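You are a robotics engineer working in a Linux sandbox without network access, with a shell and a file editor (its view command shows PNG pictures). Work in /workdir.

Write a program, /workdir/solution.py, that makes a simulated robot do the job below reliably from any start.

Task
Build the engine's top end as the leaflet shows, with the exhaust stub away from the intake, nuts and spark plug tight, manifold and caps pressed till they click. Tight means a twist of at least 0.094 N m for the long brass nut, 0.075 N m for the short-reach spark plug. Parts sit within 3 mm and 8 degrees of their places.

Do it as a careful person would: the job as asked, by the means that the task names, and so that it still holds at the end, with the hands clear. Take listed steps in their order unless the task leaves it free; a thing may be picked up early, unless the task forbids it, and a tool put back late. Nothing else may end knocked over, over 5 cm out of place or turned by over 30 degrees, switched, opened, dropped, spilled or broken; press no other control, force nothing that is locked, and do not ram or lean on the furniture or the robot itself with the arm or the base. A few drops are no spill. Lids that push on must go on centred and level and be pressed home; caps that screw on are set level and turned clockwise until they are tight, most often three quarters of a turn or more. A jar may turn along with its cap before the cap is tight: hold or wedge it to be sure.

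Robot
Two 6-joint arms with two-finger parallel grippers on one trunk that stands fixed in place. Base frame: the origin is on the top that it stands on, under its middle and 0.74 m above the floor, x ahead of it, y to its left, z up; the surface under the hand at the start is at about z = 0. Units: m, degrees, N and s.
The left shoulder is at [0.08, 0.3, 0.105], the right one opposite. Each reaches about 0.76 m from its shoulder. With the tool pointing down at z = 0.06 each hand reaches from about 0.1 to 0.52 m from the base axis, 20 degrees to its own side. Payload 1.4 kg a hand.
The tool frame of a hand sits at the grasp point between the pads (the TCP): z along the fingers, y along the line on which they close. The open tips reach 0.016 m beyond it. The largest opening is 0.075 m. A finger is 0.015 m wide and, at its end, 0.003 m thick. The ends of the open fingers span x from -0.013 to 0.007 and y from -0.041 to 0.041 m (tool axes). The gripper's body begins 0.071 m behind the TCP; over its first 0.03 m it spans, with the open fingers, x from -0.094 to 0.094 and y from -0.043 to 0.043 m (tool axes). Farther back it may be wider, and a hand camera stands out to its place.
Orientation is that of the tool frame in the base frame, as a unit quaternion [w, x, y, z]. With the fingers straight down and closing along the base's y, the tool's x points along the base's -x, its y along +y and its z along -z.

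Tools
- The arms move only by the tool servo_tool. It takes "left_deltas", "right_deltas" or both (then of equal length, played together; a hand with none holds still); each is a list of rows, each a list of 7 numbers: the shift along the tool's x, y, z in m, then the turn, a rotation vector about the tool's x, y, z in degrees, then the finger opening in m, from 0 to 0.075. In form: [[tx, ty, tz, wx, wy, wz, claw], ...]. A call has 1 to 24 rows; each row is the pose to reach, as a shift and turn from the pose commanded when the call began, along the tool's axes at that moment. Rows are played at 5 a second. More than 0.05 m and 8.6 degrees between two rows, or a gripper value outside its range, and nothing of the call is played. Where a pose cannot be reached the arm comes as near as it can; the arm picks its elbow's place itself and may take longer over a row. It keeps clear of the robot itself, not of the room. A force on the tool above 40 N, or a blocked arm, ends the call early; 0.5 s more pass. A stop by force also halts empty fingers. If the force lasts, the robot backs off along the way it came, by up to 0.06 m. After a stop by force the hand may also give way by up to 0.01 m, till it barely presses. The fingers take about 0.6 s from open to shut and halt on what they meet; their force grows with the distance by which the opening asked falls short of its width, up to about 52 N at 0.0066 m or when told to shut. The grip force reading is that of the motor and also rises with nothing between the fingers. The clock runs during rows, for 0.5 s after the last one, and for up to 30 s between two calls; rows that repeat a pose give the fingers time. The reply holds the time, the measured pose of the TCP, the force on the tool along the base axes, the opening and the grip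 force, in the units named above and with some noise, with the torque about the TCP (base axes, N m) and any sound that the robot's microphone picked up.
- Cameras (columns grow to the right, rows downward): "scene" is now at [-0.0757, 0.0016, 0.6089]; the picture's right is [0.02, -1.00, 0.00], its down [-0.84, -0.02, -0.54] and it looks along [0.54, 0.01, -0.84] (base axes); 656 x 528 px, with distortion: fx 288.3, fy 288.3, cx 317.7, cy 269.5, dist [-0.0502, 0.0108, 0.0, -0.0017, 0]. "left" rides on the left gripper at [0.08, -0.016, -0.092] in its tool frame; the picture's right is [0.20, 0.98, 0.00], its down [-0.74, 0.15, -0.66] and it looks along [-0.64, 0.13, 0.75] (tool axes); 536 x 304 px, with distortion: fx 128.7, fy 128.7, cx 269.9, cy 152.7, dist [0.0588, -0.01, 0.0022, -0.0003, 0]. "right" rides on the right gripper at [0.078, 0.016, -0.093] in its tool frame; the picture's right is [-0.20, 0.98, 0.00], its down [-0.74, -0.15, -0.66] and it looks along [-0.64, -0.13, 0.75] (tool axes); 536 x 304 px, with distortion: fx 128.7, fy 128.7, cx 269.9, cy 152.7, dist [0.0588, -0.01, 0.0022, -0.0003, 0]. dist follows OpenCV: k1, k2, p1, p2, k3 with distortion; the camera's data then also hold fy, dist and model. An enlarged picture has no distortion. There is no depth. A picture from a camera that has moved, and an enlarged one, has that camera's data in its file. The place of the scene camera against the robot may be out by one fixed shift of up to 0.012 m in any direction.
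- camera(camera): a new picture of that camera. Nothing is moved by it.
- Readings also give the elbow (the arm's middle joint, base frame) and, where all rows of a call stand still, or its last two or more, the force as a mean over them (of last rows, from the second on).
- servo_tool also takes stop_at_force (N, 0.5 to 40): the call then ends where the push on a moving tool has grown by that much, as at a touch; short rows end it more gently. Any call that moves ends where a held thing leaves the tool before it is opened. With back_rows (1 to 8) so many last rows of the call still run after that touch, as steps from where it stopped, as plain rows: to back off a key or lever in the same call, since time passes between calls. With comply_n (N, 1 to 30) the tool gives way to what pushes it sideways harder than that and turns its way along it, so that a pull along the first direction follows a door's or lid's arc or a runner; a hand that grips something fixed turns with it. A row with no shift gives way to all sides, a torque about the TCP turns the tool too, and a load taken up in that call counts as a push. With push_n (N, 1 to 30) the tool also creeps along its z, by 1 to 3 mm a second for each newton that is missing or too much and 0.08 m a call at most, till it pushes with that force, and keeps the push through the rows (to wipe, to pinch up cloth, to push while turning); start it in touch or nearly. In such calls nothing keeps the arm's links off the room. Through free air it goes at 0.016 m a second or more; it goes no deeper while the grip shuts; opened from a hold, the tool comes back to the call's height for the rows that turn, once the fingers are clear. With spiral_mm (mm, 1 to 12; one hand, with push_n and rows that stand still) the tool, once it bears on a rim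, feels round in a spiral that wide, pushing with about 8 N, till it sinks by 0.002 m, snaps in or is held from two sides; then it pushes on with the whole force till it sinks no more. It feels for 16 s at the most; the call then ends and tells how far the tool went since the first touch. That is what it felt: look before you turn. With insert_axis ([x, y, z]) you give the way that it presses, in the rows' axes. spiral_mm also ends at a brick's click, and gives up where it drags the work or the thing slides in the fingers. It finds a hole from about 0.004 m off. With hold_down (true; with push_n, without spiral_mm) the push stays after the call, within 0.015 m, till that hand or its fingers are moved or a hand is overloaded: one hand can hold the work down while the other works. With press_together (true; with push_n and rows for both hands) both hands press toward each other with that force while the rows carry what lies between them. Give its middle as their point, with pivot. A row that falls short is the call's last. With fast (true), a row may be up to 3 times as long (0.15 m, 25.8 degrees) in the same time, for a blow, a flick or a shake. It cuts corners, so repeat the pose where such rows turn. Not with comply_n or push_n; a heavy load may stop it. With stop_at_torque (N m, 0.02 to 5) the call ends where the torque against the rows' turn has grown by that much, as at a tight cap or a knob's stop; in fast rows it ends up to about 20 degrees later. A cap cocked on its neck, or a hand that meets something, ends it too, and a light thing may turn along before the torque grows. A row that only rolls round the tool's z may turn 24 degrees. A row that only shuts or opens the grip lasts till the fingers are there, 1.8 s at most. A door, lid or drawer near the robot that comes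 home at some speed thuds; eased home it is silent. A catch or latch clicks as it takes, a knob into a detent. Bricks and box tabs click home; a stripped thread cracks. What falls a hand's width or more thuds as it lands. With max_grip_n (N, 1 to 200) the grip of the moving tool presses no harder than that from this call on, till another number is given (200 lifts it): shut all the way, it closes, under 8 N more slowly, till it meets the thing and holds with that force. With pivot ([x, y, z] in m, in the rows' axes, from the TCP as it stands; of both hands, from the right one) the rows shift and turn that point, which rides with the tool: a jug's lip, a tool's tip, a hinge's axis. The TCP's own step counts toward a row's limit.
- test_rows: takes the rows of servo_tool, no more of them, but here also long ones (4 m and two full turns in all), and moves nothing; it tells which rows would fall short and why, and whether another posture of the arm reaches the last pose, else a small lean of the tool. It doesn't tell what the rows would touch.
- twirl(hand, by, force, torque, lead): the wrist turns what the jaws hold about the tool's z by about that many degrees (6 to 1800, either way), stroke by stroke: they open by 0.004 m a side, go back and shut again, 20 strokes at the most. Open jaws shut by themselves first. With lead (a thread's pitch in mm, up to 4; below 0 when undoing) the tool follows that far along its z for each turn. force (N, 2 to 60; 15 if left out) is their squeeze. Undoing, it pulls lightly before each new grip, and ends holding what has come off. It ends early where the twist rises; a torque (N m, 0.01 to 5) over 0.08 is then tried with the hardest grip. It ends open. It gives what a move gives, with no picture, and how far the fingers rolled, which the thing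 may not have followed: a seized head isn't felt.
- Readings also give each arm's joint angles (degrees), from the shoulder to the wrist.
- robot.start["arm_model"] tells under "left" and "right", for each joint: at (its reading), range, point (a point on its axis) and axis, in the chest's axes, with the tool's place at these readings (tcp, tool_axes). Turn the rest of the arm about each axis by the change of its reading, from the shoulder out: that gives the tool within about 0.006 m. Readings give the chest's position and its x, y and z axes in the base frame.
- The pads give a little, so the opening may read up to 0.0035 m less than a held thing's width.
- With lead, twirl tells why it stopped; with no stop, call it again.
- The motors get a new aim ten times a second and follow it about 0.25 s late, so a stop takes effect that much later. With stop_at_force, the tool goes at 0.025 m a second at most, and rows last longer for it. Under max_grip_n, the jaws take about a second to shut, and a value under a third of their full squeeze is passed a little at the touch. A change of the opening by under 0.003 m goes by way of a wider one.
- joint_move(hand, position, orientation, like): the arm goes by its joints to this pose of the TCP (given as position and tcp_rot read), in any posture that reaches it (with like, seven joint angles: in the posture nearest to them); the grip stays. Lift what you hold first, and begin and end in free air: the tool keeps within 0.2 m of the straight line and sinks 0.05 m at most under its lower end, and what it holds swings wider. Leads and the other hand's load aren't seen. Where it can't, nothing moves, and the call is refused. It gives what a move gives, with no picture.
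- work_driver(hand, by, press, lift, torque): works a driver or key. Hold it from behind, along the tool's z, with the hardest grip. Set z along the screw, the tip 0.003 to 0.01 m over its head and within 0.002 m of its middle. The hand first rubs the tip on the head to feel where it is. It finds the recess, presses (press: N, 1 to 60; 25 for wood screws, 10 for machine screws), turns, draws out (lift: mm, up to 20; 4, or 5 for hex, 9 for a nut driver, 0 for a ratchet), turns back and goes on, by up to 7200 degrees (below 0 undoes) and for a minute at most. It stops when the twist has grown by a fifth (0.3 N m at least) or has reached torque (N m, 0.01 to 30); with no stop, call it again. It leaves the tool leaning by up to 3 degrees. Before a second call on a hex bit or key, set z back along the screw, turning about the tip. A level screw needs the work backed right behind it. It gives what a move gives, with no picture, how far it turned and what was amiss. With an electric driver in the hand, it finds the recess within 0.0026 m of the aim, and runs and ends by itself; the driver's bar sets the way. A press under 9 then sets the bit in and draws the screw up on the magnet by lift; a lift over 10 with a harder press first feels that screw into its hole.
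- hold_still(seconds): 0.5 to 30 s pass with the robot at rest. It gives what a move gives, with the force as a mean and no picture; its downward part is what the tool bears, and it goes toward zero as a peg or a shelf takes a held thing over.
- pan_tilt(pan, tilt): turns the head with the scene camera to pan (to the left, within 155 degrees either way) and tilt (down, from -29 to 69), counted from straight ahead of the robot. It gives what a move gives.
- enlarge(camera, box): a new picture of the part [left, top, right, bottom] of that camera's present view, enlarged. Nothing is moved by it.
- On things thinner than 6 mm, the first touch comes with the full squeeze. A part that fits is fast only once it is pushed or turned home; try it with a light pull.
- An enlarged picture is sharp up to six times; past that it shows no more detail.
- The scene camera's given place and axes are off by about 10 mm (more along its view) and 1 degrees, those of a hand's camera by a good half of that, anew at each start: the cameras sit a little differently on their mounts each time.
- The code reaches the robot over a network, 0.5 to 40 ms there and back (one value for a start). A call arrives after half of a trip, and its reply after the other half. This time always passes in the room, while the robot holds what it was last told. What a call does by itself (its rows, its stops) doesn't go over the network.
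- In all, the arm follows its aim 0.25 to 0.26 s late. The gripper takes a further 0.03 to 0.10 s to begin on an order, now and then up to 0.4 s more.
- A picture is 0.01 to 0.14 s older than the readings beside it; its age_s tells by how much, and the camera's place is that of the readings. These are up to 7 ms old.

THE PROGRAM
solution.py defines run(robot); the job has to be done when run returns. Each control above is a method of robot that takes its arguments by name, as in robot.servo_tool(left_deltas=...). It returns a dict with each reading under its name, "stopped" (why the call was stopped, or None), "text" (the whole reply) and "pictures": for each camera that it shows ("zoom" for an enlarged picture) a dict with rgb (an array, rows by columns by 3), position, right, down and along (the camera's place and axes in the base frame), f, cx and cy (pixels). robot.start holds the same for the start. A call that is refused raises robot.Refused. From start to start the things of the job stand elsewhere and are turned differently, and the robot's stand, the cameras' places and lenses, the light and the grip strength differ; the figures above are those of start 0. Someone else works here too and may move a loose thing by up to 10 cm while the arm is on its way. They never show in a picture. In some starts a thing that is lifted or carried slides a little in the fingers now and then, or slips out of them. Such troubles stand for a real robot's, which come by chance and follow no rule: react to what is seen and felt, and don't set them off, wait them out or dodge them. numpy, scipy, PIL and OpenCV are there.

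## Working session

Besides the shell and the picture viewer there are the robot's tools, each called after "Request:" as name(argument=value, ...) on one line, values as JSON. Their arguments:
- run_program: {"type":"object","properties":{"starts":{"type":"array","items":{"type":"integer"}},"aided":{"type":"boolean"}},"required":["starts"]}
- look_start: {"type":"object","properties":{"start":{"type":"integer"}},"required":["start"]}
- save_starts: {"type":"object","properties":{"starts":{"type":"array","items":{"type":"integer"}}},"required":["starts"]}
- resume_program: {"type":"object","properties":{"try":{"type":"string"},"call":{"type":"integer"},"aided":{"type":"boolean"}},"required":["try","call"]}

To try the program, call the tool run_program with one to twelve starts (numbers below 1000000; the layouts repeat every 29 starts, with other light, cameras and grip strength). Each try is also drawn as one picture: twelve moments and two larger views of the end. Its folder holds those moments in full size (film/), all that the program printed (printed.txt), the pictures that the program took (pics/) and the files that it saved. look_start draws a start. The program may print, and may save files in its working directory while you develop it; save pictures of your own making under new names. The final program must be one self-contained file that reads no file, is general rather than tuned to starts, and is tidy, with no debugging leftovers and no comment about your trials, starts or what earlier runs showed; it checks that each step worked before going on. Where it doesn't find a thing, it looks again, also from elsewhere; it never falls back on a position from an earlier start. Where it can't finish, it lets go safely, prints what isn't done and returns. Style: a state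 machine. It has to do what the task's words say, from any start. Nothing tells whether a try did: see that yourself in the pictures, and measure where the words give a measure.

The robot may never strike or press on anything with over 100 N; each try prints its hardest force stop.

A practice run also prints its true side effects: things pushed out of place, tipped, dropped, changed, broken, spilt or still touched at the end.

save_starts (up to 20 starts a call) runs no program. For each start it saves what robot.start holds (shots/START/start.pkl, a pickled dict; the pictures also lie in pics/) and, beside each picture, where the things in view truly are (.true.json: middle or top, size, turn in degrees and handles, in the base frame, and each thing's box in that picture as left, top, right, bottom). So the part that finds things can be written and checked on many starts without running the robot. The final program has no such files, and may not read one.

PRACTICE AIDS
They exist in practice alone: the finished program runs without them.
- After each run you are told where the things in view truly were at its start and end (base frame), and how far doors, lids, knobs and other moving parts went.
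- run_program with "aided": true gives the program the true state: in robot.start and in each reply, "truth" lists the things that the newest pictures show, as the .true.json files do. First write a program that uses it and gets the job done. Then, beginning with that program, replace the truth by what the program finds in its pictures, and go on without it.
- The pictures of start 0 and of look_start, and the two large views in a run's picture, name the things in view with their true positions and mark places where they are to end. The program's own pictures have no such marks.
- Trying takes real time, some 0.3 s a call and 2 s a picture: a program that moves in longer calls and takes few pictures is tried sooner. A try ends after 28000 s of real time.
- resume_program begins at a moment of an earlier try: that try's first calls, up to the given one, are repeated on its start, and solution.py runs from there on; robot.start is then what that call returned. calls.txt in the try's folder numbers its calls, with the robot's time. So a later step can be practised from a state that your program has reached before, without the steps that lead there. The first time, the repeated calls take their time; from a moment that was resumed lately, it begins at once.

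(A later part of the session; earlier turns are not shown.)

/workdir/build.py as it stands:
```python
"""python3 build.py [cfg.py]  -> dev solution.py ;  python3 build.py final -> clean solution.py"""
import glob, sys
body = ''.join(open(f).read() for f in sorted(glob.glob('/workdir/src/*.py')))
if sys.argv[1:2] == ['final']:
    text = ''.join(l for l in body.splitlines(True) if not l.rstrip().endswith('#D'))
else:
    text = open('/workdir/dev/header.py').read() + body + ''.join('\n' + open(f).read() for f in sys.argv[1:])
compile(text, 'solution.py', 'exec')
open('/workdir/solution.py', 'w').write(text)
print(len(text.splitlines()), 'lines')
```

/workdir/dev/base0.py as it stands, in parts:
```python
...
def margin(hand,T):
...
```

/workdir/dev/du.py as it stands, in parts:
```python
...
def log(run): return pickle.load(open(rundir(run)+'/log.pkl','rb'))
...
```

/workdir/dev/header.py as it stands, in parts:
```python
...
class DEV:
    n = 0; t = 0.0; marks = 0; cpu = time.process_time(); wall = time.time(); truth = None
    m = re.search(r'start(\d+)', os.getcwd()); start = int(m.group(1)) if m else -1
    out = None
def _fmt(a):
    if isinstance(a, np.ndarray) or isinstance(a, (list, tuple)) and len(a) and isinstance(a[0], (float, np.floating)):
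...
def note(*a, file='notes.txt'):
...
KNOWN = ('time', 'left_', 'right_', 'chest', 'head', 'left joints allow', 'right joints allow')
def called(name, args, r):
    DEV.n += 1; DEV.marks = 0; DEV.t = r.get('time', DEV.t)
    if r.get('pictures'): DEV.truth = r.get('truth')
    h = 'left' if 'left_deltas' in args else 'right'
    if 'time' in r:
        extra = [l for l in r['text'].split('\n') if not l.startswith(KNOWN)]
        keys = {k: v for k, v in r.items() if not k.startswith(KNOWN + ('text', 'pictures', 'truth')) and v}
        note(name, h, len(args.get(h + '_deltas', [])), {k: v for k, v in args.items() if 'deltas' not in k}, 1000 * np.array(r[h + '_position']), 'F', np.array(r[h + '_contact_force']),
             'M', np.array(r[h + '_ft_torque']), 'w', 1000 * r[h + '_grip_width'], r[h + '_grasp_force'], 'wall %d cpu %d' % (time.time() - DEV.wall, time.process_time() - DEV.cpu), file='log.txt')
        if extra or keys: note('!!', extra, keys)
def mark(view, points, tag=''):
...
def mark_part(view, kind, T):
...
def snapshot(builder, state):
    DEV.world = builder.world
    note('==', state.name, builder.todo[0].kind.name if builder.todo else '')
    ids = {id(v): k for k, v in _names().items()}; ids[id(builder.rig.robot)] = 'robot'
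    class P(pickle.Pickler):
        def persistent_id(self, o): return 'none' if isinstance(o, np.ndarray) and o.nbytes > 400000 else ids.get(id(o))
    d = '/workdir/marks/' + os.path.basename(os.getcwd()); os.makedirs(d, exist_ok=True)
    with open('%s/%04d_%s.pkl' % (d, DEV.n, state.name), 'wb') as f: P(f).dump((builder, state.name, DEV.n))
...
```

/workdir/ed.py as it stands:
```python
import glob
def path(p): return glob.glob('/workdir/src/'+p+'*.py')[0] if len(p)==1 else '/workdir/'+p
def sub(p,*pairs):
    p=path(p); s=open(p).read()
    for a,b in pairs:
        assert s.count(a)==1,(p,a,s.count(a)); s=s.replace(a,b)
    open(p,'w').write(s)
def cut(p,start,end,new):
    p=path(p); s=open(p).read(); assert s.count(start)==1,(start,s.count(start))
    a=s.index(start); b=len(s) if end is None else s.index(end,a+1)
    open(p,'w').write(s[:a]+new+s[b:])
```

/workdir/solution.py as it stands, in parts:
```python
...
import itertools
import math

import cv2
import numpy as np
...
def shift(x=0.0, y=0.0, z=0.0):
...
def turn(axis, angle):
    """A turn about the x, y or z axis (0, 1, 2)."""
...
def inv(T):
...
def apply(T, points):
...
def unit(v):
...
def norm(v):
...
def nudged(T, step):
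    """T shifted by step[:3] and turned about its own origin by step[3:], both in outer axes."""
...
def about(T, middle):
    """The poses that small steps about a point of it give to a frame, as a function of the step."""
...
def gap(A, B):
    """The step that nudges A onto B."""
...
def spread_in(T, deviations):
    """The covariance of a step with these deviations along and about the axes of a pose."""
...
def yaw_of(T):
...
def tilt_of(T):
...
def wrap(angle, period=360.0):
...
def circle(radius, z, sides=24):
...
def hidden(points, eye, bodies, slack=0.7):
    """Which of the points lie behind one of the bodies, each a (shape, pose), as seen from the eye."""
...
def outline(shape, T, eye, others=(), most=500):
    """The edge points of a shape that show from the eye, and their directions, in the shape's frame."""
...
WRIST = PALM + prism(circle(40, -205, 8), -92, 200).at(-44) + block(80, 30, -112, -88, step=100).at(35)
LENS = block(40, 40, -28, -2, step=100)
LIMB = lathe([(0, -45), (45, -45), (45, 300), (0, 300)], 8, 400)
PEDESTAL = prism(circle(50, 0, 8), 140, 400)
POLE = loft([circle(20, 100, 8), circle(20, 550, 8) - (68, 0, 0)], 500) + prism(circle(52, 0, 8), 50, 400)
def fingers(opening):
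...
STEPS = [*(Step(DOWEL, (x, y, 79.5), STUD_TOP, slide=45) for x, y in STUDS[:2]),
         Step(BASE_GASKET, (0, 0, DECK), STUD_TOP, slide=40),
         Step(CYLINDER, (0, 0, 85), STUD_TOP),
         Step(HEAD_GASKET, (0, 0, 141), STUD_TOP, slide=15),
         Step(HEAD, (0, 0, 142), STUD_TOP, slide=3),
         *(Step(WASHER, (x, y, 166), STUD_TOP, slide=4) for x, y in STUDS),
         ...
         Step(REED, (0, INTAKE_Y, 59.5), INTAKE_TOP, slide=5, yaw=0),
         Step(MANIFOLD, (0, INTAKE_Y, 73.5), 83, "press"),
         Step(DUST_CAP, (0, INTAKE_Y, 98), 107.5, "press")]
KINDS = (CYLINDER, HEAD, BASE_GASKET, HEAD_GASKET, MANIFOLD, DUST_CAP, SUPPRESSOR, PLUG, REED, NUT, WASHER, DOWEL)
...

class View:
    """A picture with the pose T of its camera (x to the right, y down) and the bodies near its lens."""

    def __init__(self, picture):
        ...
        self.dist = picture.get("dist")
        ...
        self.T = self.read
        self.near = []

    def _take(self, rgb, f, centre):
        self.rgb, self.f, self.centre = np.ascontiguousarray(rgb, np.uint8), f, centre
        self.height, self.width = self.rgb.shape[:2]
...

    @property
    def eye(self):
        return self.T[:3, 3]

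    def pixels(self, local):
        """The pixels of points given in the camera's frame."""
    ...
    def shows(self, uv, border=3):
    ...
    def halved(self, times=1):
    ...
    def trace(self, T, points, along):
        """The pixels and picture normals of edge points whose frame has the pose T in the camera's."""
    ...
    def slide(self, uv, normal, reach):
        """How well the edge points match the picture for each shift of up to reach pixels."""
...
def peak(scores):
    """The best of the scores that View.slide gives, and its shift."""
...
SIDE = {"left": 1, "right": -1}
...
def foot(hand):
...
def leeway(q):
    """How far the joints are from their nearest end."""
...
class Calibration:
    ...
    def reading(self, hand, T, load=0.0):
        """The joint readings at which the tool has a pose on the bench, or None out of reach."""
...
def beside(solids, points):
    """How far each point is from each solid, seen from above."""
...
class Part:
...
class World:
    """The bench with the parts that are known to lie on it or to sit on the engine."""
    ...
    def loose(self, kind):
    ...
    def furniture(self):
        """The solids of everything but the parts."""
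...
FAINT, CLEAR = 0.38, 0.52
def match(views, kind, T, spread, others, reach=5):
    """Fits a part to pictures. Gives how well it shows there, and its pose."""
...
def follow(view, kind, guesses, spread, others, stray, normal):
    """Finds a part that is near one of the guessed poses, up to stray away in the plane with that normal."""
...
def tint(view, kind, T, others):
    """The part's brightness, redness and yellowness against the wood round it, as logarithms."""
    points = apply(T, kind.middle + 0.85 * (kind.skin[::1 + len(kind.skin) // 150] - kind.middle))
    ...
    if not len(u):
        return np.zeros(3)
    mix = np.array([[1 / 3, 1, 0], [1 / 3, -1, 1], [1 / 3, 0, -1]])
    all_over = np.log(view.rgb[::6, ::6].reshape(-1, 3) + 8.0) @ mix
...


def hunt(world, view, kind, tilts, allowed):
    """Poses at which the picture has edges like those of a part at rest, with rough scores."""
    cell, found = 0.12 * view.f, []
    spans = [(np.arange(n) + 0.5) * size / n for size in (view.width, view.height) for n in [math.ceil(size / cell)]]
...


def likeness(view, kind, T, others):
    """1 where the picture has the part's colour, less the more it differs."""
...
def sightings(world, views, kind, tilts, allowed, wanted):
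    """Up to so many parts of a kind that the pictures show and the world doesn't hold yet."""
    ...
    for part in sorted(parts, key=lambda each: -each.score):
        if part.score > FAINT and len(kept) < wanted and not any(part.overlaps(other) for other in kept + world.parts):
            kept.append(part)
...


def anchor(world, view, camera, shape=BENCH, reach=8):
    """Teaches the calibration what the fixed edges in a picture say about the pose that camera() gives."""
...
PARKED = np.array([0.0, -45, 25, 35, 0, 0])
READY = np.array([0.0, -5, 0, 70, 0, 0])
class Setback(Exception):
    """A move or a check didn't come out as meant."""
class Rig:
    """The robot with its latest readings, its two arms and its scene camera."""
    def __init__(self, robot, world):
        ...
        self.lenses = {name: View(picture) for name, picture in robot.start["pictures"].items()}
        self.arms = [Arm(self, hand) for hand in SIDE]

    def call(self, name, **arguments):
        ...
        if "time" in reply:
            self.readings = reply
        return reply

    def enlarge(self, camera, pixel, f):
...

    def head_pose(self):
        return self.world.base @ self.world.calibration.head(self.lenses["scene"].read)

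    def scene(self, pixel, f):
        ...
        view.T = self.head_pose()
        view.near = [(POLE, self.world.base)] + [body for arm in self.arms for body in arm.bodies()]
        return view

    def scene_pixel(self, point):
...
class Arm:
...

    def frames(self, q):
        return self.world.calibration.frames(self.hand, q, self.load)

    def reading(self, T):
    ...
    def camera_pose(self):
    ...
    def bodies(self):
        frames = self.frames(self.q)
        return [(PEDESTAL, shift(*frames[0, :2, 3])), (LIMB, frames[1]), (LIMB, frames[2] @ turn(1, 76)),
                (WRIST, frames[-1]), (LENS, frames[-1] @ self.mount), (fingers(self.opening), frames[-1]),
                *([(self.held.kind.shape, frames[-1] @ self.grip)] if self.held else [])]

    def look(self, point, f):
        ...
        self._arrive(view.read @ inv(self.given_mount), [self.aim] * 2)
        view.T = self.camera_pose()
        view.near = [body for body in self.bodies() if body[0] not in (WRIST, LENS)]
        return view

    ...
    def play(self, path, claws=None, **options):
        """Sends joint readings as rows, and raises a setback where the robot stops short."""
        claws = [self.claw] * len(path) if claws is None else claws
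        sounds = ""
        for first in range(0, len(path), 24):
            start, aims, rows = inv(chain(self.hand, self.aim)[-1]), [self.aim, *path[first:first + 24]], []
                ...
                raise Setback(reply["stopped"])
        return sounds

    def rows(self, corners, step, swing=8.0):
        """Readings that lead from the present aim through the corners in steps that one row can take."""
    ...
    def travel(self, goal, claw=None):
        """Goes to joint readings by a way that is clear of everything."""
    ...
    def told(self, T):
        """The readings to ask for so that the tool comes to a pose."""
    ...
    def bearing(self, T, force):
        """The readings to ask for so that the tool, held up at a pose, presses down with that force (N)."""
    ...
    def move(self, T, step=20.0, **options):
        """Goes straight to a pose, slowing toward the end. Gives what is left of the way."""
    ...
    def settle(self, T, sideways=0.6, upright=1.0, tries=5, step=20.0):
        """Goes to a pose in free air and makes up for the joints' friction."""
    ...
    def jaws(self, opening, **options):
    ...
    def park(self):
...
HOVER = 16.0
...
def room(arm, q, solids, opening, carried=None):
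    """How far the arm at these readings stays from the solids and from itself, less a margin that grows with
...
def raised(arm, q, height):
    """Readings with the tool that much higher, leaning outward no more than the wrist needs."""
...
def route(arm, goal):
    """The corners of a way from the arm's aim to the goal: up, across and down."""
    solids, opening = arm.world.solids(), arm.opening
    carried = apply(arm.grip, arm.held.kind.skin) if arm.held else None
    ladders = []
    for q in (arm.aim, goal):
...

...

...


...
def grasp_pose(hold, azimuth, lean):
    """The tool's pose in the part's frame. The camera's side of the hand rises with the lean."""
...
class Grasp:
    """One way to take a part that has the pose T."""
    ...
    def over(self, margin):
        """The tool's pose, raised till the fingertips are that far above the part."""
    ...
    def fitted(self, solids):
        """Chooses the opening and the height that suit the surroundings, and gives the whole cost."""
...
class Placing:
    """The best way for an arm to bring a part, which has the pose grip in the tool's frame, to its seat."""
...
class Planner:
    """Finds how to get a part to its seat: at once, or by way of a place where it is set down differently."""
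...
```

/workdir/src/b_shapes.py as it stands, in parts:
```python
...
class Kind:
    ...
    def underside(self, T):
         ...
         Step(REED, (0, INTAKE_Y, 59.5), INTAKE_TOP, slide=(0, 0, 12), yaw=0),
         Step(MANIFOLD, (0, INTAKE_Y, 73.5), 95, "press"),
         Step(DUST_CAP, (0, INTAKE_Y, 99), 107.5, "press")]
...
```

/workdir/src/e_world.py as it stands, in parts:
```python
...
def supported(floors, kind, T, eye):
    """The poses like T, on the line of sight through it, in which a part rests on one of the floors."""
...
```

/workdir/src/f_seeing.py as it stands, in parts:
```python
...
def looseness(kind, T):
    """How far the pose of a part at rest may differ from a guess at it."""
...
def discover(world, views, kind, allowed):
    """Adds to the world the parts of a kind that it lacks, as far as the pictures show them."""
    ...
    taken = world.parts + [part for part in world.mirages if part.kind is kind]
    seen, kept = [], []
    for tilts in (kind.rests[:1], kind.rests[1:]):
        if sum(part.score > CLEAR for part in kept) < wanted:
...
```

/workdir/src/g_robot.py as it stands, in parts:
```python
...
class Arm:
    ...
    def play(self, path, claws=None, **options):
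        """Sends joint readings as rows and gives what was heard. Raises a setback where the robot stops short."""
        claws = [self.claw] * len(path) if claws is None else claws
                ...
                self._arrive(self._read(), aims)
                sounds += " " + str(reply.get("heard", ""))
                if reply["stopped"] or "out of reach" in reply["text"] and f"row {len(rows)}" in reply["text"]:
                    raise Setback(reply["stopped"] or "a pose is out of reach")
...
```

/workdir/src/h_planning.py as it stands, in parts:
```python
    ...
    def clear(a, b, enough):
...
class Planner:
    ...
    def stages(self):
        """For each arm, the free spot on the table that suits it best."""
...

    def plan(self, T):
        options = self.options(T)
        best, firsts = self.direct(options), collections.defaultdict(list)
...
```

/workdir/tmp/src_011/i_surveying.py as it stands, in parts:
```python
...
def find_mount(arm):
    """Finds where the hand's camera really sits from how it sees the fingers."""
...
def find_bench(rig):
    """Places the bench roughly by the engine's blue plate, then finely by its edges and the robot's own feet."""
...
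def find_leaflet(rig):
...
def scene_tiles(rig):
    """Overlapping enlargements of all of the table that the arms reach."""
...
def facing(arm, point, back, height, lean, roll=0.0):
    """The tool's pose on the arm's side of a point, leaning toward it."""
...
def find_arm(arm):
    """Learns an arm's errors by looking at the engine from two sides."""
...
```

```bash
cd /workdir && python3 - <<'E'
from ed import *
sub('b',('73.5), 95,','73.5), 83,'))
sub('c',('''        self.near = []
''','''        self.near = []
        colours = colour_of(self.rgb[::6, ::6].reshape(-1, 3))
        self.wood = np.median(colours[colours[:, 1:].sum(1) >= np.median(colours[:, 1:].sum(1))], 0)
'''),('''class View:
    """A picture with the pose T of its camera (x to the right, y down) and the bodies near its lens."""
''','''def colour_of(rgb):
    """Brightness, redness and yellowness, as logarithms."""
    return np.log(rgb + 8.0) @ np.array([[1 / 3, 1, 0], [1 / 3, -1, 1], [1 / 3, 0, -1]])


class View:
    """A picture with the pose T of its camera (x to the right, y down), the bodies near its lens and the colour
    that wood has in it."""
'''))
cut('f','    mix = np.array','\n\ndef hunt','    return np.median(colour_of(view.rgb[v, u]), 0) - view.wood\n')
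sub('f',("The part's brightness, redness and yellowness against the wood round it, as logarithms.","The part's colour against that of the wood."))
sub('g',('''        view.T = self.camera_pose()
''','''        view.T, view.wood = self.camera_pose(), self.rig.lenses[self.hand].wood
'''),('''        self.arms = [Arm''','''        self.heard = []
        self.arms = [Arm'''),('''            self.readings = reply
''','''            self.readings = reply
        self.heard += re.findall("[a-z]+", str(reply.get("heard", "")))
'''),('''        sounds = ""\n''',''),('''                sounds += " " + str(reply.get("heard", ""))\n''',''),('        return sounds\n',''),
('as rows and gives what was heard. Raises','as rows, and raises'),
('''    def head_pose(self):''','''    def park(self, but=None):
        for arm in self.arms:
            if arm is not but:
                arm.park()

    def head_pose(self):'''))
sub('a',('import math\n','import math\nimport re\n'))
open('src/i_surveying.py','a').write('''

def open_ground(world):
    """A test for spots at which a loose part may be, with a margin."""
    solids = world.furniture()
    solids = solids[(solids[:, 7] > 30) & (np.hypot(*solids[:, :2].T) > 100)]
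    return lambda spots, margin: beside(solids, spots).min(0) > -margin


def table_spots(world):
    """Spots all over the table, at the height of a small part."""
    spots = apply(world.base, list(itertools.product(range(-60, 660, 15), range(-525, 526, 15), [0])))
    solids = world.solids()
    spots[:, 2] = ((beside(solids, spots) < 4) * solids[:, 7:]).max(0) + 4
    return spots[spots[:, 2] < 23]


def in_sight(view, spots, bodies, farthest=math.inf):
    """Which of the spots show well in a picture."""
    local, back = apply(inv(view.T), spots), view.eye - spots
    seen = (view.shows(view.pixels(local), 0.06 * view.height) & (unit(local)[:, 2] > 0.65)
            & (np.linalg.norm(back, axis=1) < farthest) & (unit(back)[:, 2] > 0.5))
    if seen.any():
        seen[seen] = ~hidden(spots[seen], view.eye, bodies + view.near)
    return seen


def look_out(rig, spots):
    """Takes a hand's camera to where it sees most of the spots. Gives its pictures and the spots that are left."""
    world, farthest = rig.world, 340
    solids, bodies, most, best = world.solids(), world.bodies(), 0, None
    for arm, swing, reach, roll in itertools.product(rig.arms, range(-125, 126, 25), (190, 320, 450), (0, -55, 55, -110, 110)):
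        x, y, _ = apply(world.base, foot(arm.hand) + reach * turn(2, swing)[:3, 0])
        q = arm.reading(facing(arm, np.array([x, y, 0]), 0, 125, 8, roll))
        if leeway(q) > 2 and room(arm, q, solids, 60) > 16:
            lens = copy.copy(rig.lenses[arm.hand])
            lens.T, lens.near = arm.frames(q)[-1] @ arm.mount, [(fingers(60), arm.frames(q)[-1])]
            if in_sight(lens, spots, [], farthest).sum() > most:
                count = in_sight(lens, spots, bodies + rig.stands(), farthest).sum()
                most, best = max((most, best), (count, (arm, q)), key=lambda each: each[0])
    if not best:
        return [], spots[:0]
    arm, q = best
    rig.park(but=arm)
    arm.travel(q, claw=60)
    lens = copy.copy(rig.lenses[arm.hand])
    lens.T, lens.near = arm.frames(q)[-1] @ arm.mount, [(fingers(60), arm.frames(q)[-1])]
    seen, views = in_sight(lens, spots, bodies + rig.stands(), farthest), []
    wanted = spots[seen]
    while len(wanted):
        ways = unit(wanted - lens.eye)
        middle = (ways @ ways.T > 0.93).sum(1).argmax()
        views.append(arm.look(wanted[middle], 300))
        anchor(world, views[-1], arm.camera_pose)
        wanted = wanted[~in_sight(views[-1], wanted, []) & (ways @ ways[middle] < 0.99)]
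    return views, spots[~seen]
''')
sub('g',('''        view.near = [(POLE, self.world.base)] + [body''','''        view.near = self.stands() + [body'''),
('''        return [(PEDESTAL, shift(*frames[0, :2, 3])), (LIMB, frames[1]), (LIMB, frames[2] @ turn(1, 76)),
                (WRIST, frames[-1]), (LENS''','''        return [(LIMB, frames[1]), (LIMB, frames[2] @ turn(1, 76)), (WRIST, frames[-1]),
                (LENS'''),
('''    def head_pose(self):''','''    def stands(self):
        base = self.world.base
        return [(POLE, base)] + [(PEDESTAL, base @ shift(*foot(hand)[:2])) for hand in SIDE]

    def head_pose(self):'''),
('''view.near = [body for body in self.bodies() if body[0] not in (WRIST, LENS)]''','''view.near = self.rig.stands() + [body for body in self.bodies() if body[0] not in (WRIST, LENS)]'''))
E
cat > src/j_handling.py <<'E'


# ---------------------------------------------------------------- handling a part

def zoom_for(kind):
    return min(520.0, 12000 / kind.radius)


def refind(arm, part):
    """Looks at a loose part from close by and corrects its pose, or takes it out of the world if it isn't there."""
    world, kind, middle = arm.world, part.kind, part.middle
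    view = arm.look(middle, min(380.0, 1.2 * zoom_for(kind)))
    anchor(world, view, arm.camera_pose)
    world.parts.remove(part)
    floors, others = world.floors(), world.bodies()
    seen = sightings(world, [view], kind, kind.rests,
                     lambda spots, margin: np.linalg.norm(spots - middle, axis=1) < 35 + margin, 6)
    for T in [part.T] + supported(floors, kind, part.T, part.eye):
        score, T = match([view], kind, T, looseness(kind, T), others, 8)
        seen.append(Part(kind, T, score * likeness(view, kind, T, others + view.near), view.eye))

    def merit(found):
        astray = norm(np.cross(found.middle - middle, unit(part.eye - middle)))
        afloat = all(abs(T[2, 3] - found.T[2, 3]) > 3 for T in supported(floors, kind, found.T, view.eye))
        return found.score - 0.012 * min(astray, 8) - 0.06 * afloat

    best = max(seen, key=merit)
    note("refind", kind.name, best.score, best.middle - middle, "z", kind.underside(best.T), "tilt", tilt_of(best.T), tint(view, kind, best.T, others + view.near), likeness(view, kind, best.T, others + view.near))  #D
    mark_part(view, kind, best.T)  #D
    if best.score > FAINT:
        part.T, part.score, part.eye = best.T, best.score, best.eye
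        world.parts.append(part)
    return best.score > FAINT


def inspect(arm):
    """Measures how the held part sits in the fingers, with the scene camera too where that sees it."""
    rig, world, kind = arm.rig, arm.world, arm.held.kind
    middle = apply(arm.tool @ arm.grip, kind.middle)
    views = [arm.look(middle - (0, 0, 8), zoom_for(kind))]
    if not hidden(apply(arm.tool @ arm.grip, kind.skin), rig.head_pose()[:3, 3], arm.bodies()[:-1]).all():
        views.append(rig.scene(rig.scene_pixel(middle - (0, 0, 20)), 2200))
        anchor(world, views[1], rig.head_pose)
    anchor(world, views[0], arm.camera_pose)
    T = arm.tool @ arm.grip
    spread = spread_in(arm.tool, (2, 0.25, 2, 0.4, 4, 0.4))
    guesses = [about(T, kind.middle)(np.r_[0, 0, 0, tilt * arm.tool[:3, 1]]) for tilt in (0, -8, 8, -18, 18)]
    score, T = follow(views[0], kind, guesses, spread, world.bodies(), 8, views[0].T[:3, 2])
    spread = spread + spread_in(T, (0, 0, 0, 0, 0, 8 if kind.facets < kind.period <= 180 else 0))
    spins = range(0, kind.period, 15) if kind.facets < kind.period <= 180 else [0]
    score, T = max((match(views, kind, T @ turn(2, spin), spread, world.bodies()) for spin in spins), key=lambda e: e[0])
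    note("inspect", len(views), score, gap(arm.grip, inv(arm.tool) @ T))  #D
    for view in views:  #D
        mark_part(view, kind, T)  #D
    if score < FAINT:
        raise Setback("the part doesn't show in the fingers")
    arm.grip = inv(arm.tool) @ T


def height_on_guide(world, view, part, seat, entry):
    """How well a picture shows the part over its seat, and how high."""
    kind, others, rough = part.kind, world.bodies(but=part), []
    small = view.halved(1 if kind.radius > 30 else 0)
    for height in np.arange(0, entry + 3, 2.0):
        T = shift(z=height) @ seat
        edges = small.trace(inv(view.T) @ T, *outline(kind.shape, T, view.eye, most=120))
        rough.append((peak(small.slide(*edges, 2))[0], height))
    found = []
    for height in {0, *(height for _, height in sorted(rough)[-4:])}:
        spread = (1, 1, 2, 3, 3, 2) if kind.height < 4 else (0.5, 0.5, 2, 1, 1, 2)
        for spin in range(0, 60, 15) if kind.period == 60 else [0]:
            spread = (*spread[:5], 10) if kind.period == 60 else spread
            score, T = match([view], kind, shift(z=height) @ seat @ turn(2, spin), spread, others, 6)
            found.append((score * likeness(view, kind, T, others + view.near), T))
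    score, T = max(found, key=lambda each: each[0])
    note("check", kind.name, score, gap(seat, T), tint(view, kind, T, others + view.near), likeness(view, kind, T, others + view.near))  #D
    mark_part(view, kind, T)  #D
    return score, T[2, 3] - seat[2, 3]


class Fitter:
    """Moves a held part along and about the upright line through its seat."""

    def __init__(self, arm, step, placing, width):
        self.arm, self.step, self.placing, self.seat, self.width = arm, step, placing, placing.seat, width
        self.aside = np.zeros(2)

    def tool(self, height, aside=(0, 0), yaw=0.0):
        return shift(*(self.aside + aside), height) @ self.seat @ turn(2, yaw) @ inv(self.arm.grip)

    @property
    def hover(self):
        return self.tool(self.step.entry + Placing.ABOVE)

    @property
    def offset(self):
        """Where the part is against its seat."""
        return gap(self.seat, self.arm.tool @ self.arm.grip)

    def spiral(self, height, radius, rows=20):
        """Poses that feel round in a widening spiral."""
        shares = np.arange(1, rows + 1) / rows
        return [self.tool(height, radius * share ** 0.7 * np.array([math.cos(angle), math.sin(angle)]))
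                for share, angle in zip(shares, 0.95 * np.arange(rows))]

    def enter(self, radius):
        """Lowers the part onto its guide, and feels round where it lands beside that."""
        arm, entry = self.arm, self.step.entry
        arm.move(self.tool(entry - 5), 3)
        note("peck", self.offset, "sunk", entry - self.offset[2])  #D
        if self.offset[2] > entry - 4:
            arm.play([arm.told(T) for T in (*self.spiral(entry - 3.5, radius), self.tool(entry - 5), self.tool(entry - 7))])
            note("stir", self.offset, "sunk", entry - self.offset[2])  #D
        if self.offset[2] < entry - 4 and not self.astray:
            self.aside = self.offset[:2]
            return True
        return False

    @property
    def astray(self):
        return norm(self.offset[:2]) > (4 if self.step.kind.radius < 30 else 6)

    def lower(self):
        """Slides the part down to where it is let go, and shakes it where it sticks. Gives how high it stays."""
        arm, release, stuck = self.arm, self.placing.release, 0
        goal = release - (0.5 if release else 4)
        while self.offset[2] > release + 1.5 and stuck < 5:
            before = self.offset[2]
            if stuck:
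                ring = circle(1.0 + stuck, 0, 6)[:, :2]
                arm.play([arm.told(self.tool(max(goal, before - 6), aside)) for aside in (*ring, *ring, (0, 0))])
            else:
                arm.move(self.tool(max(goal, before - 14)), 7)
            note("lower", stuck, self.offset)  #D
            if self.astray:
                return math.inf
            stuck = 0 if self.offset[2] < before - 3 else stuck + (2 if before < self.step.slide[2] else 1)
        return self.offset[2]

    @property
    def clicked(self):
        sounds = [sound for sound in self.arm.rig.heard if sound in ("snap", "click", "pop")]
        return bool(sounds) and sounds[-1] != "pop"

    def press(self):
        """Presses ever harder till the part clicks, and rubs it round on the way."""
        arm = self.arm
        for force, radius in ((6, 0), (10, 0), (4, 3), (10, 0), (14, 1), (19, 0)):
            before = math.inf
            while self.offset[2] < before - 4 and self.offset[2] > -25 and not self.clicked:
                before = self.offset[2]
                poses = self.spiral(before, radius, 14) if radius else [self.tool(before - 1)]
                arm.play(arm.rows([arm.bearing(T, force) for T in poses], 6, 3))
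                note("press", force, radius, self.offset)  #D
        arm.play(arm.rows([arm.told(self.tool(self.offset[2]))], 10, 4))
        return self.clicked

    def sweep(self, height, start, end, push, step=7.5, **options):
        yaws = np.linspace(start, end, 2 + int(abs(end - start) / step))[1:]
        self.arm.play([self.arm.bearing(self.tool(height, yaw=yaw), push) for yaw in yaws], **options)
E
cat > src/k_builder.py <<'E'


# ---------------------------------------------------------------- the state machine

class State(enum.Enum):
    WAKE = "wake"
    SURVEY = "survey"
    SEARCH = "search"
    CHOOSE = "choose"
    APPROACH = "approach"
    TAKE = "take"
    SET_DOWN = "set_down"
    OFFER = "offer"
    ALIGN = "align"
    LAY = "lay"
    SCREW = "screw"
    PRESS = "press"
    RELEASE = "release"
    CHECK = "check"
    REGRIP = "regrip"
    RECOVER = "recover"
    FINISH = "finish"
    DONE = "done"


class Builder:
    """Each state is the method of that name. It does one thing and returns the state to go on with."""

    PATIENCE = 14

    def __init__(self, robot):
        self.world = World()
        self.rig = Rig(robot, self.world)
        self.todo = list(STEPS)
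        self.arm = self.part = self.grasp = self.stage = self.fitter = self.unseen = None
        self.calibrated = self.guided = self.fast = False
        self.failed, self.setbacks, self.offers = [], [], 0

    @property
    def step(self):
        return self.todo[0]

    def work(self, state):
        while state is not State.DONE:
            snapshot(self, state)  #D
            try:
                state = getattr(self, state.value)()
            except Setback as setback:
                note("SETBACK", setback)  #D
                self.setbacks.append(str(setback))
                state = State.RECOVER if len(self.setbacks) < self.PATIENCE else State.FINISH

    # -- finding

    def wake(self):
        rig = self.rig
        for arm in rig.arms:
            arm.play(arm.rows([READY], 45))
            find_mount(arm)
            arm.play(arm.rows([PARKED], 45))
        rig.call("pan_tilt", pan=0, tilt=64)
        rig.lenses["scene"] = View(rig.call("camera", camera="scene")["pictures"]["scene"])
        find_bench(rig)
        find_leaflet(rig)
        return State.SURVEY

    def survey(self):
        world, rig = self.world, self.rig
        rig.park()
        views = scene_tiles(rig)
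        for view in views:
            anchor(world, view, rig.head_pose)
        for view in views:
            view.T = rig.head_pose()
        for kind in KINDS:
            discover(world, views, kind, open_ground(world))
        self.unseen = table_spots(world)
        for view in views:
            self.unseen = self.unseen[~in_sight(view, self.unseen, world.bodies())]
        if not self.calibrated:
            for arm in rig.arms:
                find_arm(arm)
            self.calibrated = True
        return State.SEARCH

    def search(self):
        if len(self.world.parts) == len(STEPS) or not len(self.unseen):
            return State.CHOOSE
        views, self.unseen = look_out(self.rig, self.unseen)
        note("looked", len(views), len(self.unseen))  #D
        for kind in KINDS:
            discover(self.world, views, kind, open_ground(self.world))
        return State.SEARCH

    # -- fetching

    def plan(self, parts, arms):
        plans = [(Planner(self.world, arms, self.step, part, self.failed).plan(part.T), part) for part in parts]
        (cost, grasp, stage), part = min(plans, key=lambda each: each[0].cost)
        if grasp:
            self.arm, self.part, self.grasp, self.stage = grasp.arm, part, grasp, stage
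            note("plan", cost, self.arm.hand, grasp.azimuth, grasp.lean, grasp.opening, grasp.grounded, part.middle, stage and tilt_of(stage.T))  #D
        return grasp is not None

    def choose(self):
        if not self.todo:
            return State.FINISH
        parts = self.world.loose(self.step.kind)
        if not parts:
            self.setbacks += ["the part is nowhere to be seen"] * (self.PATIENCE // 2)
            self.unseen, self.world.mirages = table_spots(self.world), []
            return State.SEARCH if len(self.setbacks) < self.PATIENCE else State.FINISH
        if not self.plan(parts, self.rig.arms):
            self.world.parts = [part for part in self.world.parts if part not in parts]
            self.world.mirages += [part for part in parts if part.score < CLEAR]
            raise Setback("there is no way to grip the part")
        return State.APPROACH

    def approach(self):
        arm, part = self.arm, self.part
        self.rig.park(but=arm)
        arm.travel(arm.told(self.grasp.over(HOVER)), claw=self.grasp.opening)
        if not refind(arm, part):
            self.world.mirages.append(part)
            raise Setback("the part isn't where it was seen")
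        if not self.plan([part], [arm]):
            return State.CHOOSE
        return State.TAKE

    def take(self):
        arm, grasp, part = self.arm, self.grasp, self.part
        if norm(gap(arm.tool, grasp.over(HOVER))) > 25:
            self.failed.append((arm, arm.tool))
            self.offers += 1
            if self.offers % 4:
                return State.APPROACH
            arm.travel(arm.told(grasp.over(HOVER)))
        self.failed.append((arm, grasp.tool))
        arm.claw, self.offers = grasp.opening, 0
        arm.settle(grasp.over(4), 1.0, 3.0, 3)
        if grasp.grounded:
            arm.move(shift(z=1) @ grasp.tool, 8)
            arm.play([arm.bearing(grasp.tool, 5 if part.kind.height < 4 else 2)])
        else:
            arm.settle(grasp.tool, 1.2, 1.5, 2, 10)
        if gap(grasp.tool, arm.tool)[2] > 4:
            raise Setback("a finger landed on something")
        arm.jaws(0, max_grip_n=part.kind.squeeze)
        nominal = inv(grasp_pose(grasp.hold, grasp.azimuth, grasp.lean))
        note("closed", arm.opening, gap(grasp.tool, arm.tool))  #D
        if not self.gripping:
            raise Setback("the fingers missed the part")
        self.world.parts.remove(part)
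        arm.held, arm.grip = part, nudged(nominal, gap(nominal, inv(arm.tool) @ grasp.T) * (1, 0, 1, 0, 1, 0))
        arm.move(grasp.over(HOVER), 8)
        return State.SET_DOWN if self.stage else State.OFFER

    @property
    def gripping(self):
        return self.grasp.hold.width - 4.5 < self.arm.opening < self.grasp.width * 1.1 + 1.5

    def set_down(self):
        """Puts the part on the table, to be taken again in a better way."""
        arm, part = self.arm, self.part
        stage = self.stage or Planner(self.world, [arm], self.step, part, []).rest(self.grasp)
        tool = shift(z=part.kind.underside(stage.T) - part.kind.underside(stage.tool @ arm.grip)) @ stage.tool
        arm.travel(arm.told(stage.over(HOVER)))
        anchor(self.world, arm.look(stage.T[:3, 3], 220), arm.camera_pose)
        arm.move(shift(z=-3) @ tool, 5)
        part.T, part.eye = arm.tool @ arm.grip, arm.camera_pose()[:3, 3]
        self.let_go(stage.opening)
        arm.move(stage.over(HOVER), 10)
        return State.CHOOSE

    def let_go(self, opening):
        arm = self.arm
        arm.held = self.stage = None
        self.world.parts.append(self.part)
        arm.play([arm.aim] * 3, [arm.opening + 3.5, opening, opening], max_grip_n=200)

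    # -- fitting

    def place(self):
        placing = Placing(self.arm, self.step, self.arm.grip, self.grasp.width, self.world.solids())
        note("placing", placing.cost, yaw_of(placing.seat), placing.release, placing.swing)  #D
        self.fitter = Fitter(self.arm, self.step, placing, self.grasp.width)
        return placing.cost < math.inf

    def offer(self):
        arm = self.arm
        self.offers += 1
        if self.offers > 8 or not self.place():
            self.setbacks.append("the part can't be fitted as it is held")
            return State.SET_DOWN
        if norm(gap(arm.tool, self.fitter.hover)) > 12:
            arm.travel(arm.told(self.fitter.hover))
            anchor(self.world, arm.look(self.step.seat[:3, 3] * (1, 1, 0.7), 220), arm.camera_pose)
        if not self.gripping:
            raise Setback("the part has slipped")
        inspect(arm)
        return State.ALIGN if self.place() and norm(gap(arm.tool, self.fitter.hover)) < 20 else State.OFFER

    def align(self):
        self.arm.settle(self.fitter.tool(self.step.entry + 3), 0.7, 1.5, 3)
        self.rig.heard.clear()
        self.fast = False
        return State(self.step.finish)

    def lay(self):
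        fitter = self.fitter
        height = fitter.lower() if fitter.enter(min(2.5 + 0.5 * self.offers, 4.5)) else math.inf
        if height > min(self.step.entry - 6, self.step.slide[2] + 20):
            self.arm.move(fitter.hover, 10)
            return State.OFFER
        self.guided = self.fast = True
        return State.RELEASE

    def press(self):
        self.guided = self.fast = self.fitter.press()
        if not self.fast:
            self.arm.move(self.fitter.hover, 10)
            return State.OFFER
        return State.RELEASE

    def release(self):
        arm, fitter = self.arm, self.fitter
        self.part.T = arm.tool @ arm.grip
        note("released", fitter.offset)  #D
        self.let_go(self.grasp.width + 7)
        arm.move(fitter.hover, 15)
        return State.CHECK

    def check(self):
        world, rig, arm, part, step, seat = self.world, self.rig, self.arm, self.part, self.step, self.fitter.seat
        part.T = seat
        view = arm.look(part.middle, zoom_for(part.kind))
        anchor(world, view, arm.camera_pose)
        score, height = height_on_guide(world, view, part, seat, step.entry)
        if score < FAINT + 0.05 or height > step.slide[1] + 3:
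            rig.park()
            view = rig.scene(rig.scene_pixel(part.middle), 2200)
            anchor(world, view, rig.head_pose)
            score, height = max((score, height), height_on_guide(world, view, part, seat, step.entry))
        if score < FAINT:
            world.parts.remove(part)
            self.guided = False
            raise Setback("the part isn't on the engine")
        if height > step.slide[1] + 3 or not self.fast or step.finish == "press" and not self.fitter.clicked:
            part.T = shift(z=height) @ seat
            self.setbacks.append("the part isn't home")
            return State.REGRIP if len(self.setbacks) < self.PATIENCE else State.FINISH
        note("FITTED", part.kind.name)  #D
        part.fitted, self.guided = True, False
        self.todo.pop(0)
        self.failed, self.setbacks, self.offers = [], [], 0
        return State.CHOOSE

    def regrip(self):
        """Takes hold of a part that is on its guide but not home."""
        arm, fitter, part = self.arm, self.fitter, self.part
        if norm(gap(arm.tool, fitter.hover)) > 12:
            arm.travel(arm.told(fitter.hover))
        arm.settle(fitter.tool(max(part.T[2, 3] - fitter.seat[2, 3], fitter.placing.release)), 1.5, 2.0, 2, 10)
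        arm.jaws(0, max_grip_n=part.kind.squeeze)
        if not self.gripping:
            raise Setback("the fingers missed the part")
        self.world.parts.remove(part)
        arm.held = part
        if self.step.finish != "lay":
            return State(self.step.finish)
        arm.move(fitter.hover, 8)
        self.guided = False
        return State.OFFER

    # -- when something has gone wrong

    def recover(self):
        arm = self.arm
        if self.world.leaflet is None:
            return State.WAKE
        if arm and arm.held and self.guided:
            return State.RELEASE
        if arm and arm.held and arm.opening < 3:
            arm.held = None
        if arm and room(arm, arm.q, self.world.solids(), arm.opening, arm.carried) < 8:
            if not arm.held:
                arm.jaws(min(75, max(arm.opening + 6, self.grasp.opening)), max_grip_n=200)
            higher = raised(arm, arm.q, 30)
            arm.play(arm.rows([arm.q if higher is None else higher], 10))
        if arm and arm.held:
            return State.SET_DOWN if self.stage or not self.gripping or self.offers > 2 else State.OFFER
        if any(each.adrift for each in self.rig.arms):
            self.rig.park()
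        if self.guided:
            return State.CHECK
        return State.CHOOSE if len(self.world.parts) == len(STEPS) and self.calibrated else State.SURVEY

    def finish(self):
        """Lets go, clears the hands and tells what isn't done."""
        endings = [self.recover] if self.setbacks else []
        endings += [lambda: self.arm and self.arm.held and (self.release if self.guided else self.set_down)()]
        for ending in endings + [arm.park for arm in self.rig.arms if self.world.leaflet is not None]:
            try:
                ending()
            except Setback as setback:
                print("While stopping:", setback)
        if self.todo:
            print(f"Not done ({self.setbacks[-1]}):", ", ".join(step.kind.name for step in self.todo))
        return State.DONE


def run(robot):
    Builder(robot).work(State.WAKE)
E
python3 - <<'E'
from ed import *
sub('h',('''    solids, opening = arm.world.solids(), arm.opening
    carried = apply(arm.grip, arm.held.kind.skin) if arm.held else None
''','''    solids, opening, carried = arm.world.solids(), arm.opening, arm.carried
'''),('''    def plan(self, T):
''','''    def rest(self, grasp):
        """How to set the part down much as it lay when it was taken with that grasp."""
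        (x, y, _), lift = self.stages()[0], -self.kind.underside(grasp.T)
        middle = apply(grasp.T, self.kind.middle)
        poses = [shift(x, y, lift) @ turn(2, yaw) @ shift(*-middle[:2]) @ grasp.T for yaw in range(0, 360, 20)]
        options = [Grasp(grasp.arm, self.kind, T, grasp.hold, grasp.azimuth, grasp.lean) for T in poses]
        return min(options + [grasp], key=lambda each: each.fitted(self.solids) + 50 * (each is grasp))

    def plan(self, T):
'''))
sub('g',('''    def frames(self, q):''','''    @property
    def carried(self):
        return apply(self.grip, self.held.kind.skin) if self.held else None

    def frames(self, q):'''))
sub('f',('''    seen, kept = [], []
    for tilts''','''    enough = min(CLEAR, FAINT + 0.04 * (len(taken) - len(world.parts)))
    seen, kept = [], []
    for tilts'''),('if part.score > FAINT and len(kept) < wanted','if part.score > enough and len(kept) < wanted'))
sub('dev/header.py',("""    DEV.world = builder.world
""","""    DEV.world = builder.world
    if time.time() - DEV.wall > DEV.limit or os.path.exists('/workdir/STOP'): raise TimeoutError('dev limit')
"""),("    out = None\n","    out = None; limit = 1500\n"),("if not l.startswith(KNOWN)]","if not l.startswith(KNOWN + ('heard',))]"),
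("        if extra or keys: note('!!', extra, keys)","        if keys: note('!!', keys)"))
E
cat > dev/cfg.py <<'E'
def screw(self):
    arm, F = self.arm, self.fitter
    grip = {0: 8, 1: 15, 6: 25}.get(DEV.start, 12)
    back, forth = F.placing.swing
    def say(tag, yaw):
        o = F.offset; note(tag, o[:3], 'lag', wrap(yaw_of(arm.tool @ arm.grip) - yaw_of(F.seat) - yaw), 'dq', arm.q - arm.sent, 'w', arm.opening, 'M', self.rig.readings[arm.hand + '_ft_torque'][2])
    def see():
        view = arm.look(apply(F.seat, (0, 0, 15)), 420); anchor(self.world, view, arm.camera_pose)
        return height_on_guide(self.world, view, self.part, F.seat, self.step.entry)
    F.sweep(self.step.entry, 0, 0, 3); say('on', 0)
    F.sweep(F.offset[2], 0, back, 3, max_grip_n=grip); say('back', back)
    hs = []
    for k in range(32):
        F.sweep(F.offset[2], back, -forth, 3); say('stroke %d' % k, -forth)
        h = F.offset[2]
        if k == 0:
            F.sweep(h, -forth, -forth + 0.01, -4); say('pull', -forth)
            F.sweep(h, -forth, -forth + 0.01, 2); say('push', -forth)
        self.guided = True
        F.sweep(h, -forth, -forth, 0); arm.jaws(F.width + 9)
        F.sweep(h, -forth, 0, 0, 20, fast=True)
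        score, h2 = see(); hs.append(h2)
        if score < 0.3 or len(hs) > 5 and np.mean(hs[-6:-3]) - np.mean(hs[-3:]) < 0.3: break
        F.sweep(h2, 0, back, 0, 20, fast=True); arm.jaws(0); say('regrip', back)
    self.fast = True
    self.step.seat[2, 3] += h2; F.seat[2, 3] += h2
    return State.RELEASE
Builder.screw = screw
def run(robot):
    b = Builder(robot); DEV.limit = 1700
    b.todo = STEPS[:11] if DEV.start in (0, 1, 6) else STEPS[:6] + STEPS[14:]
    try:
        b.rig.arms[0].adrift = True
        b.work(State.WAKE)
    except Exception: note(traceback.format_exc()); print(traceback.format_exc()[-300:])
E
python3 build.py dev/cfg.py && python3 -m pyflakes solution.py 2>/dev/null | head; cat dev/sc.py dev/d2.py
```

```text
2259 lines
# scene tiles of run 6 in the bench frame, with truth moved to the bench frame
from du import *
src('acd'); exec(open('bal.py').read())
from scipy.optimize import least_squares
import os
PE,out=pickle.load(open('ba3.pkl','rb'))
STARTS=(0,1,2,3,4,6,8,9,10,12,16,17)
def calib(s):
    D=[o for o in out if o['s']==s and o['h']!='scene']
    for o in D: o['q']=joints(o['h'],o['tool']); o['tau']=burden(chain(o['h'],o['q']),0)
    m=np.tile(np.r_[np.zeros(6),0,.02,.03,.39,.26,.14,np.zeros(6)],2)
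    def res(x):
        r=[]
        for o in D:
            k=o['h']=='right'; p=x[3+18*k:21+18*k]
            r.append(gap(chain(o['h'],o['q']+p[:6]+p[6:12]*o['tau'])[-1]@nudged(np.eye(4),p[12:18]),shift(o['E'][0]+x[0],o['E'][1]+x[1])@turn(2,x[2])@o['T']@inv(o['M']))*[1,1,1,4,4,4]/0.6)
        r.append((x[3:]-m)/np.tile(np.r_[1,.5,1,2,1.5,2,[.01,.05,.1,.4,.2,.2],[.7]*3,[.2]*3],2))
        return np.concatenate(r)
    x=least_squares(res,np.zeros(39),loss='soft_l1').x
    return shift(*(D[0]['E'][:2]+x[:2]))@turn(2,x[2]),{'left':x[3:21],'right':x[21:]}
if not os.path.exists('sc.pkl'): pickle.dump({s:calib(s) for s in STARTS},open('sc.pkl','wb'))
CAL=pickle.load(open('sc.pkl','rb'))
def tiles(s):
    T=[o for o in out if o['s']==s and o['h']=='scene'][0]['T']; V=[]; tr=[]
    for n,e in pics((6,s)):
        if e['tag'][0]=='tile':
            v=View(load((6,s),n)); v.T=T; V.append(v)
        for t in e['truth'] or []:
            t={k:t[k] for k in ('name','centre','yaw','tilt')}
            if t not in tr: tr.append(t)
    for t in tr: t['p']=apply(inv(CAL[s][0]),1000*np.array(t['centre'])); t['yaw']-=yaw_of(CAL[s][0])
    return V,tr
def best(V,p): return min(V,key=lambda v:np.abs(v.project(p)-(328,264)).max())
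def crop(V,p,r=60,k=3):
    v=best(V,p); u=v.project(p); return cv2.resize(cv2.getRectSubPix(v.rgb[:,:,::-1].copy(),(2*r,2*r),tuple(map(float,u))),None,fx=k,fy=k,interpolation=cv2.INTER_CUBIC)
if __name__=='__main__':
    ims=[]
    for s,nm in [(16,'plug'),(1,'plug'),(4,'plug'),(3,'plug'),(9,'plug'),(3,'reed'),(4,'reed'),(10,'reed'),(1,'reed'),(6,'reed'),(16,'cylinder'),(4,'cylinder'),(17,'cylinder'),(12,'cylinder'),(8,'head')]:
        V,tr=tiles(s); t=[t for t in tr if t['name'].endswith(nm) or t['name'].startswith('reed') and nm=='reed'][0]; ims.append(crop(V,t['p'],*((90,2) if nm in('cylinder','head') else (60,3))))
    mont(ims,5,'../tmp/a.png')
# startup vision on the old full pictures
exec(open('/workdir/dev/header.py').read())
from du import *
src('abcdef'); DEV.out=print
CAL=pickle.load(open('sc.pkl','rb'))
ims=[]
for s in (0,1,2,3,4,6,8,9,10,12,16,17):
    n=[n for n,e in pics((6,s)) if e['tag']==('full',)][0]
    v=View(load((6,s),n)); W=World(); C=W.calibration
    cam=lambda: W.base@C.head(v.read)
    spots=np.array([(x,y,8) for x in range(100,560,4) for y in range(-320,320,4)],float)
    uv=v.project(spots); ok=v.shows(uv); spots,uv=spots[ok],uv[ok].round().astype(int)
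    t=v.tones[uv[:,1],uv[:,0]]; b=t[:,2]-t[:,0]; 
    thr=np.median(b)+0.72*(np.percentile(b,99.5)-np.median(b))
    blue=spots[b>thr]; blue=blue[np.linalg.norm(blue-np.median(blue,0),axis=1)<150]
    C.x[:2]=np.percentile(blue[:,0],2)+60,np.percentile(blue[:,1],98)-68
    print(s,len(blue),C.x[:2],CAL[s][0][:2,3],yaw_of(CAL[s][0]))
    locate(W,v,cam)
    base=W.base; F=sum(FOOTING).moved(base)
    locate(W,v,lambda: base@C.head(v.read),F)
    print(C.x[:10],np.sqrt(np.diag(C.P))[:4])
    v.T=cam()
    K=Kind('leaflet',LEAFLET,METAL,[])
    best=[]
    for yaw in range(-12,13,3):
      for y in (-60,0,60):
        T=shift(215,y)@turn(2,yaw); p,a=outline(LEAFLET,T,v.eye)
        sc,m=peak(v.slide(*v.trace(inv(v.T)@T,p,a),25)); best.append((sc,yaw,y,m))
    print(sorted(best,key=lambda e:-e[0])[:3])
    ims.append(draw(v,[v.project(outline(BENCH+sum(FOOTING).moved(W.base),np.eye(4),v.eye,most=2000)[0])],1))
mont(ims[:6],3,'../tmp/a.png')
```

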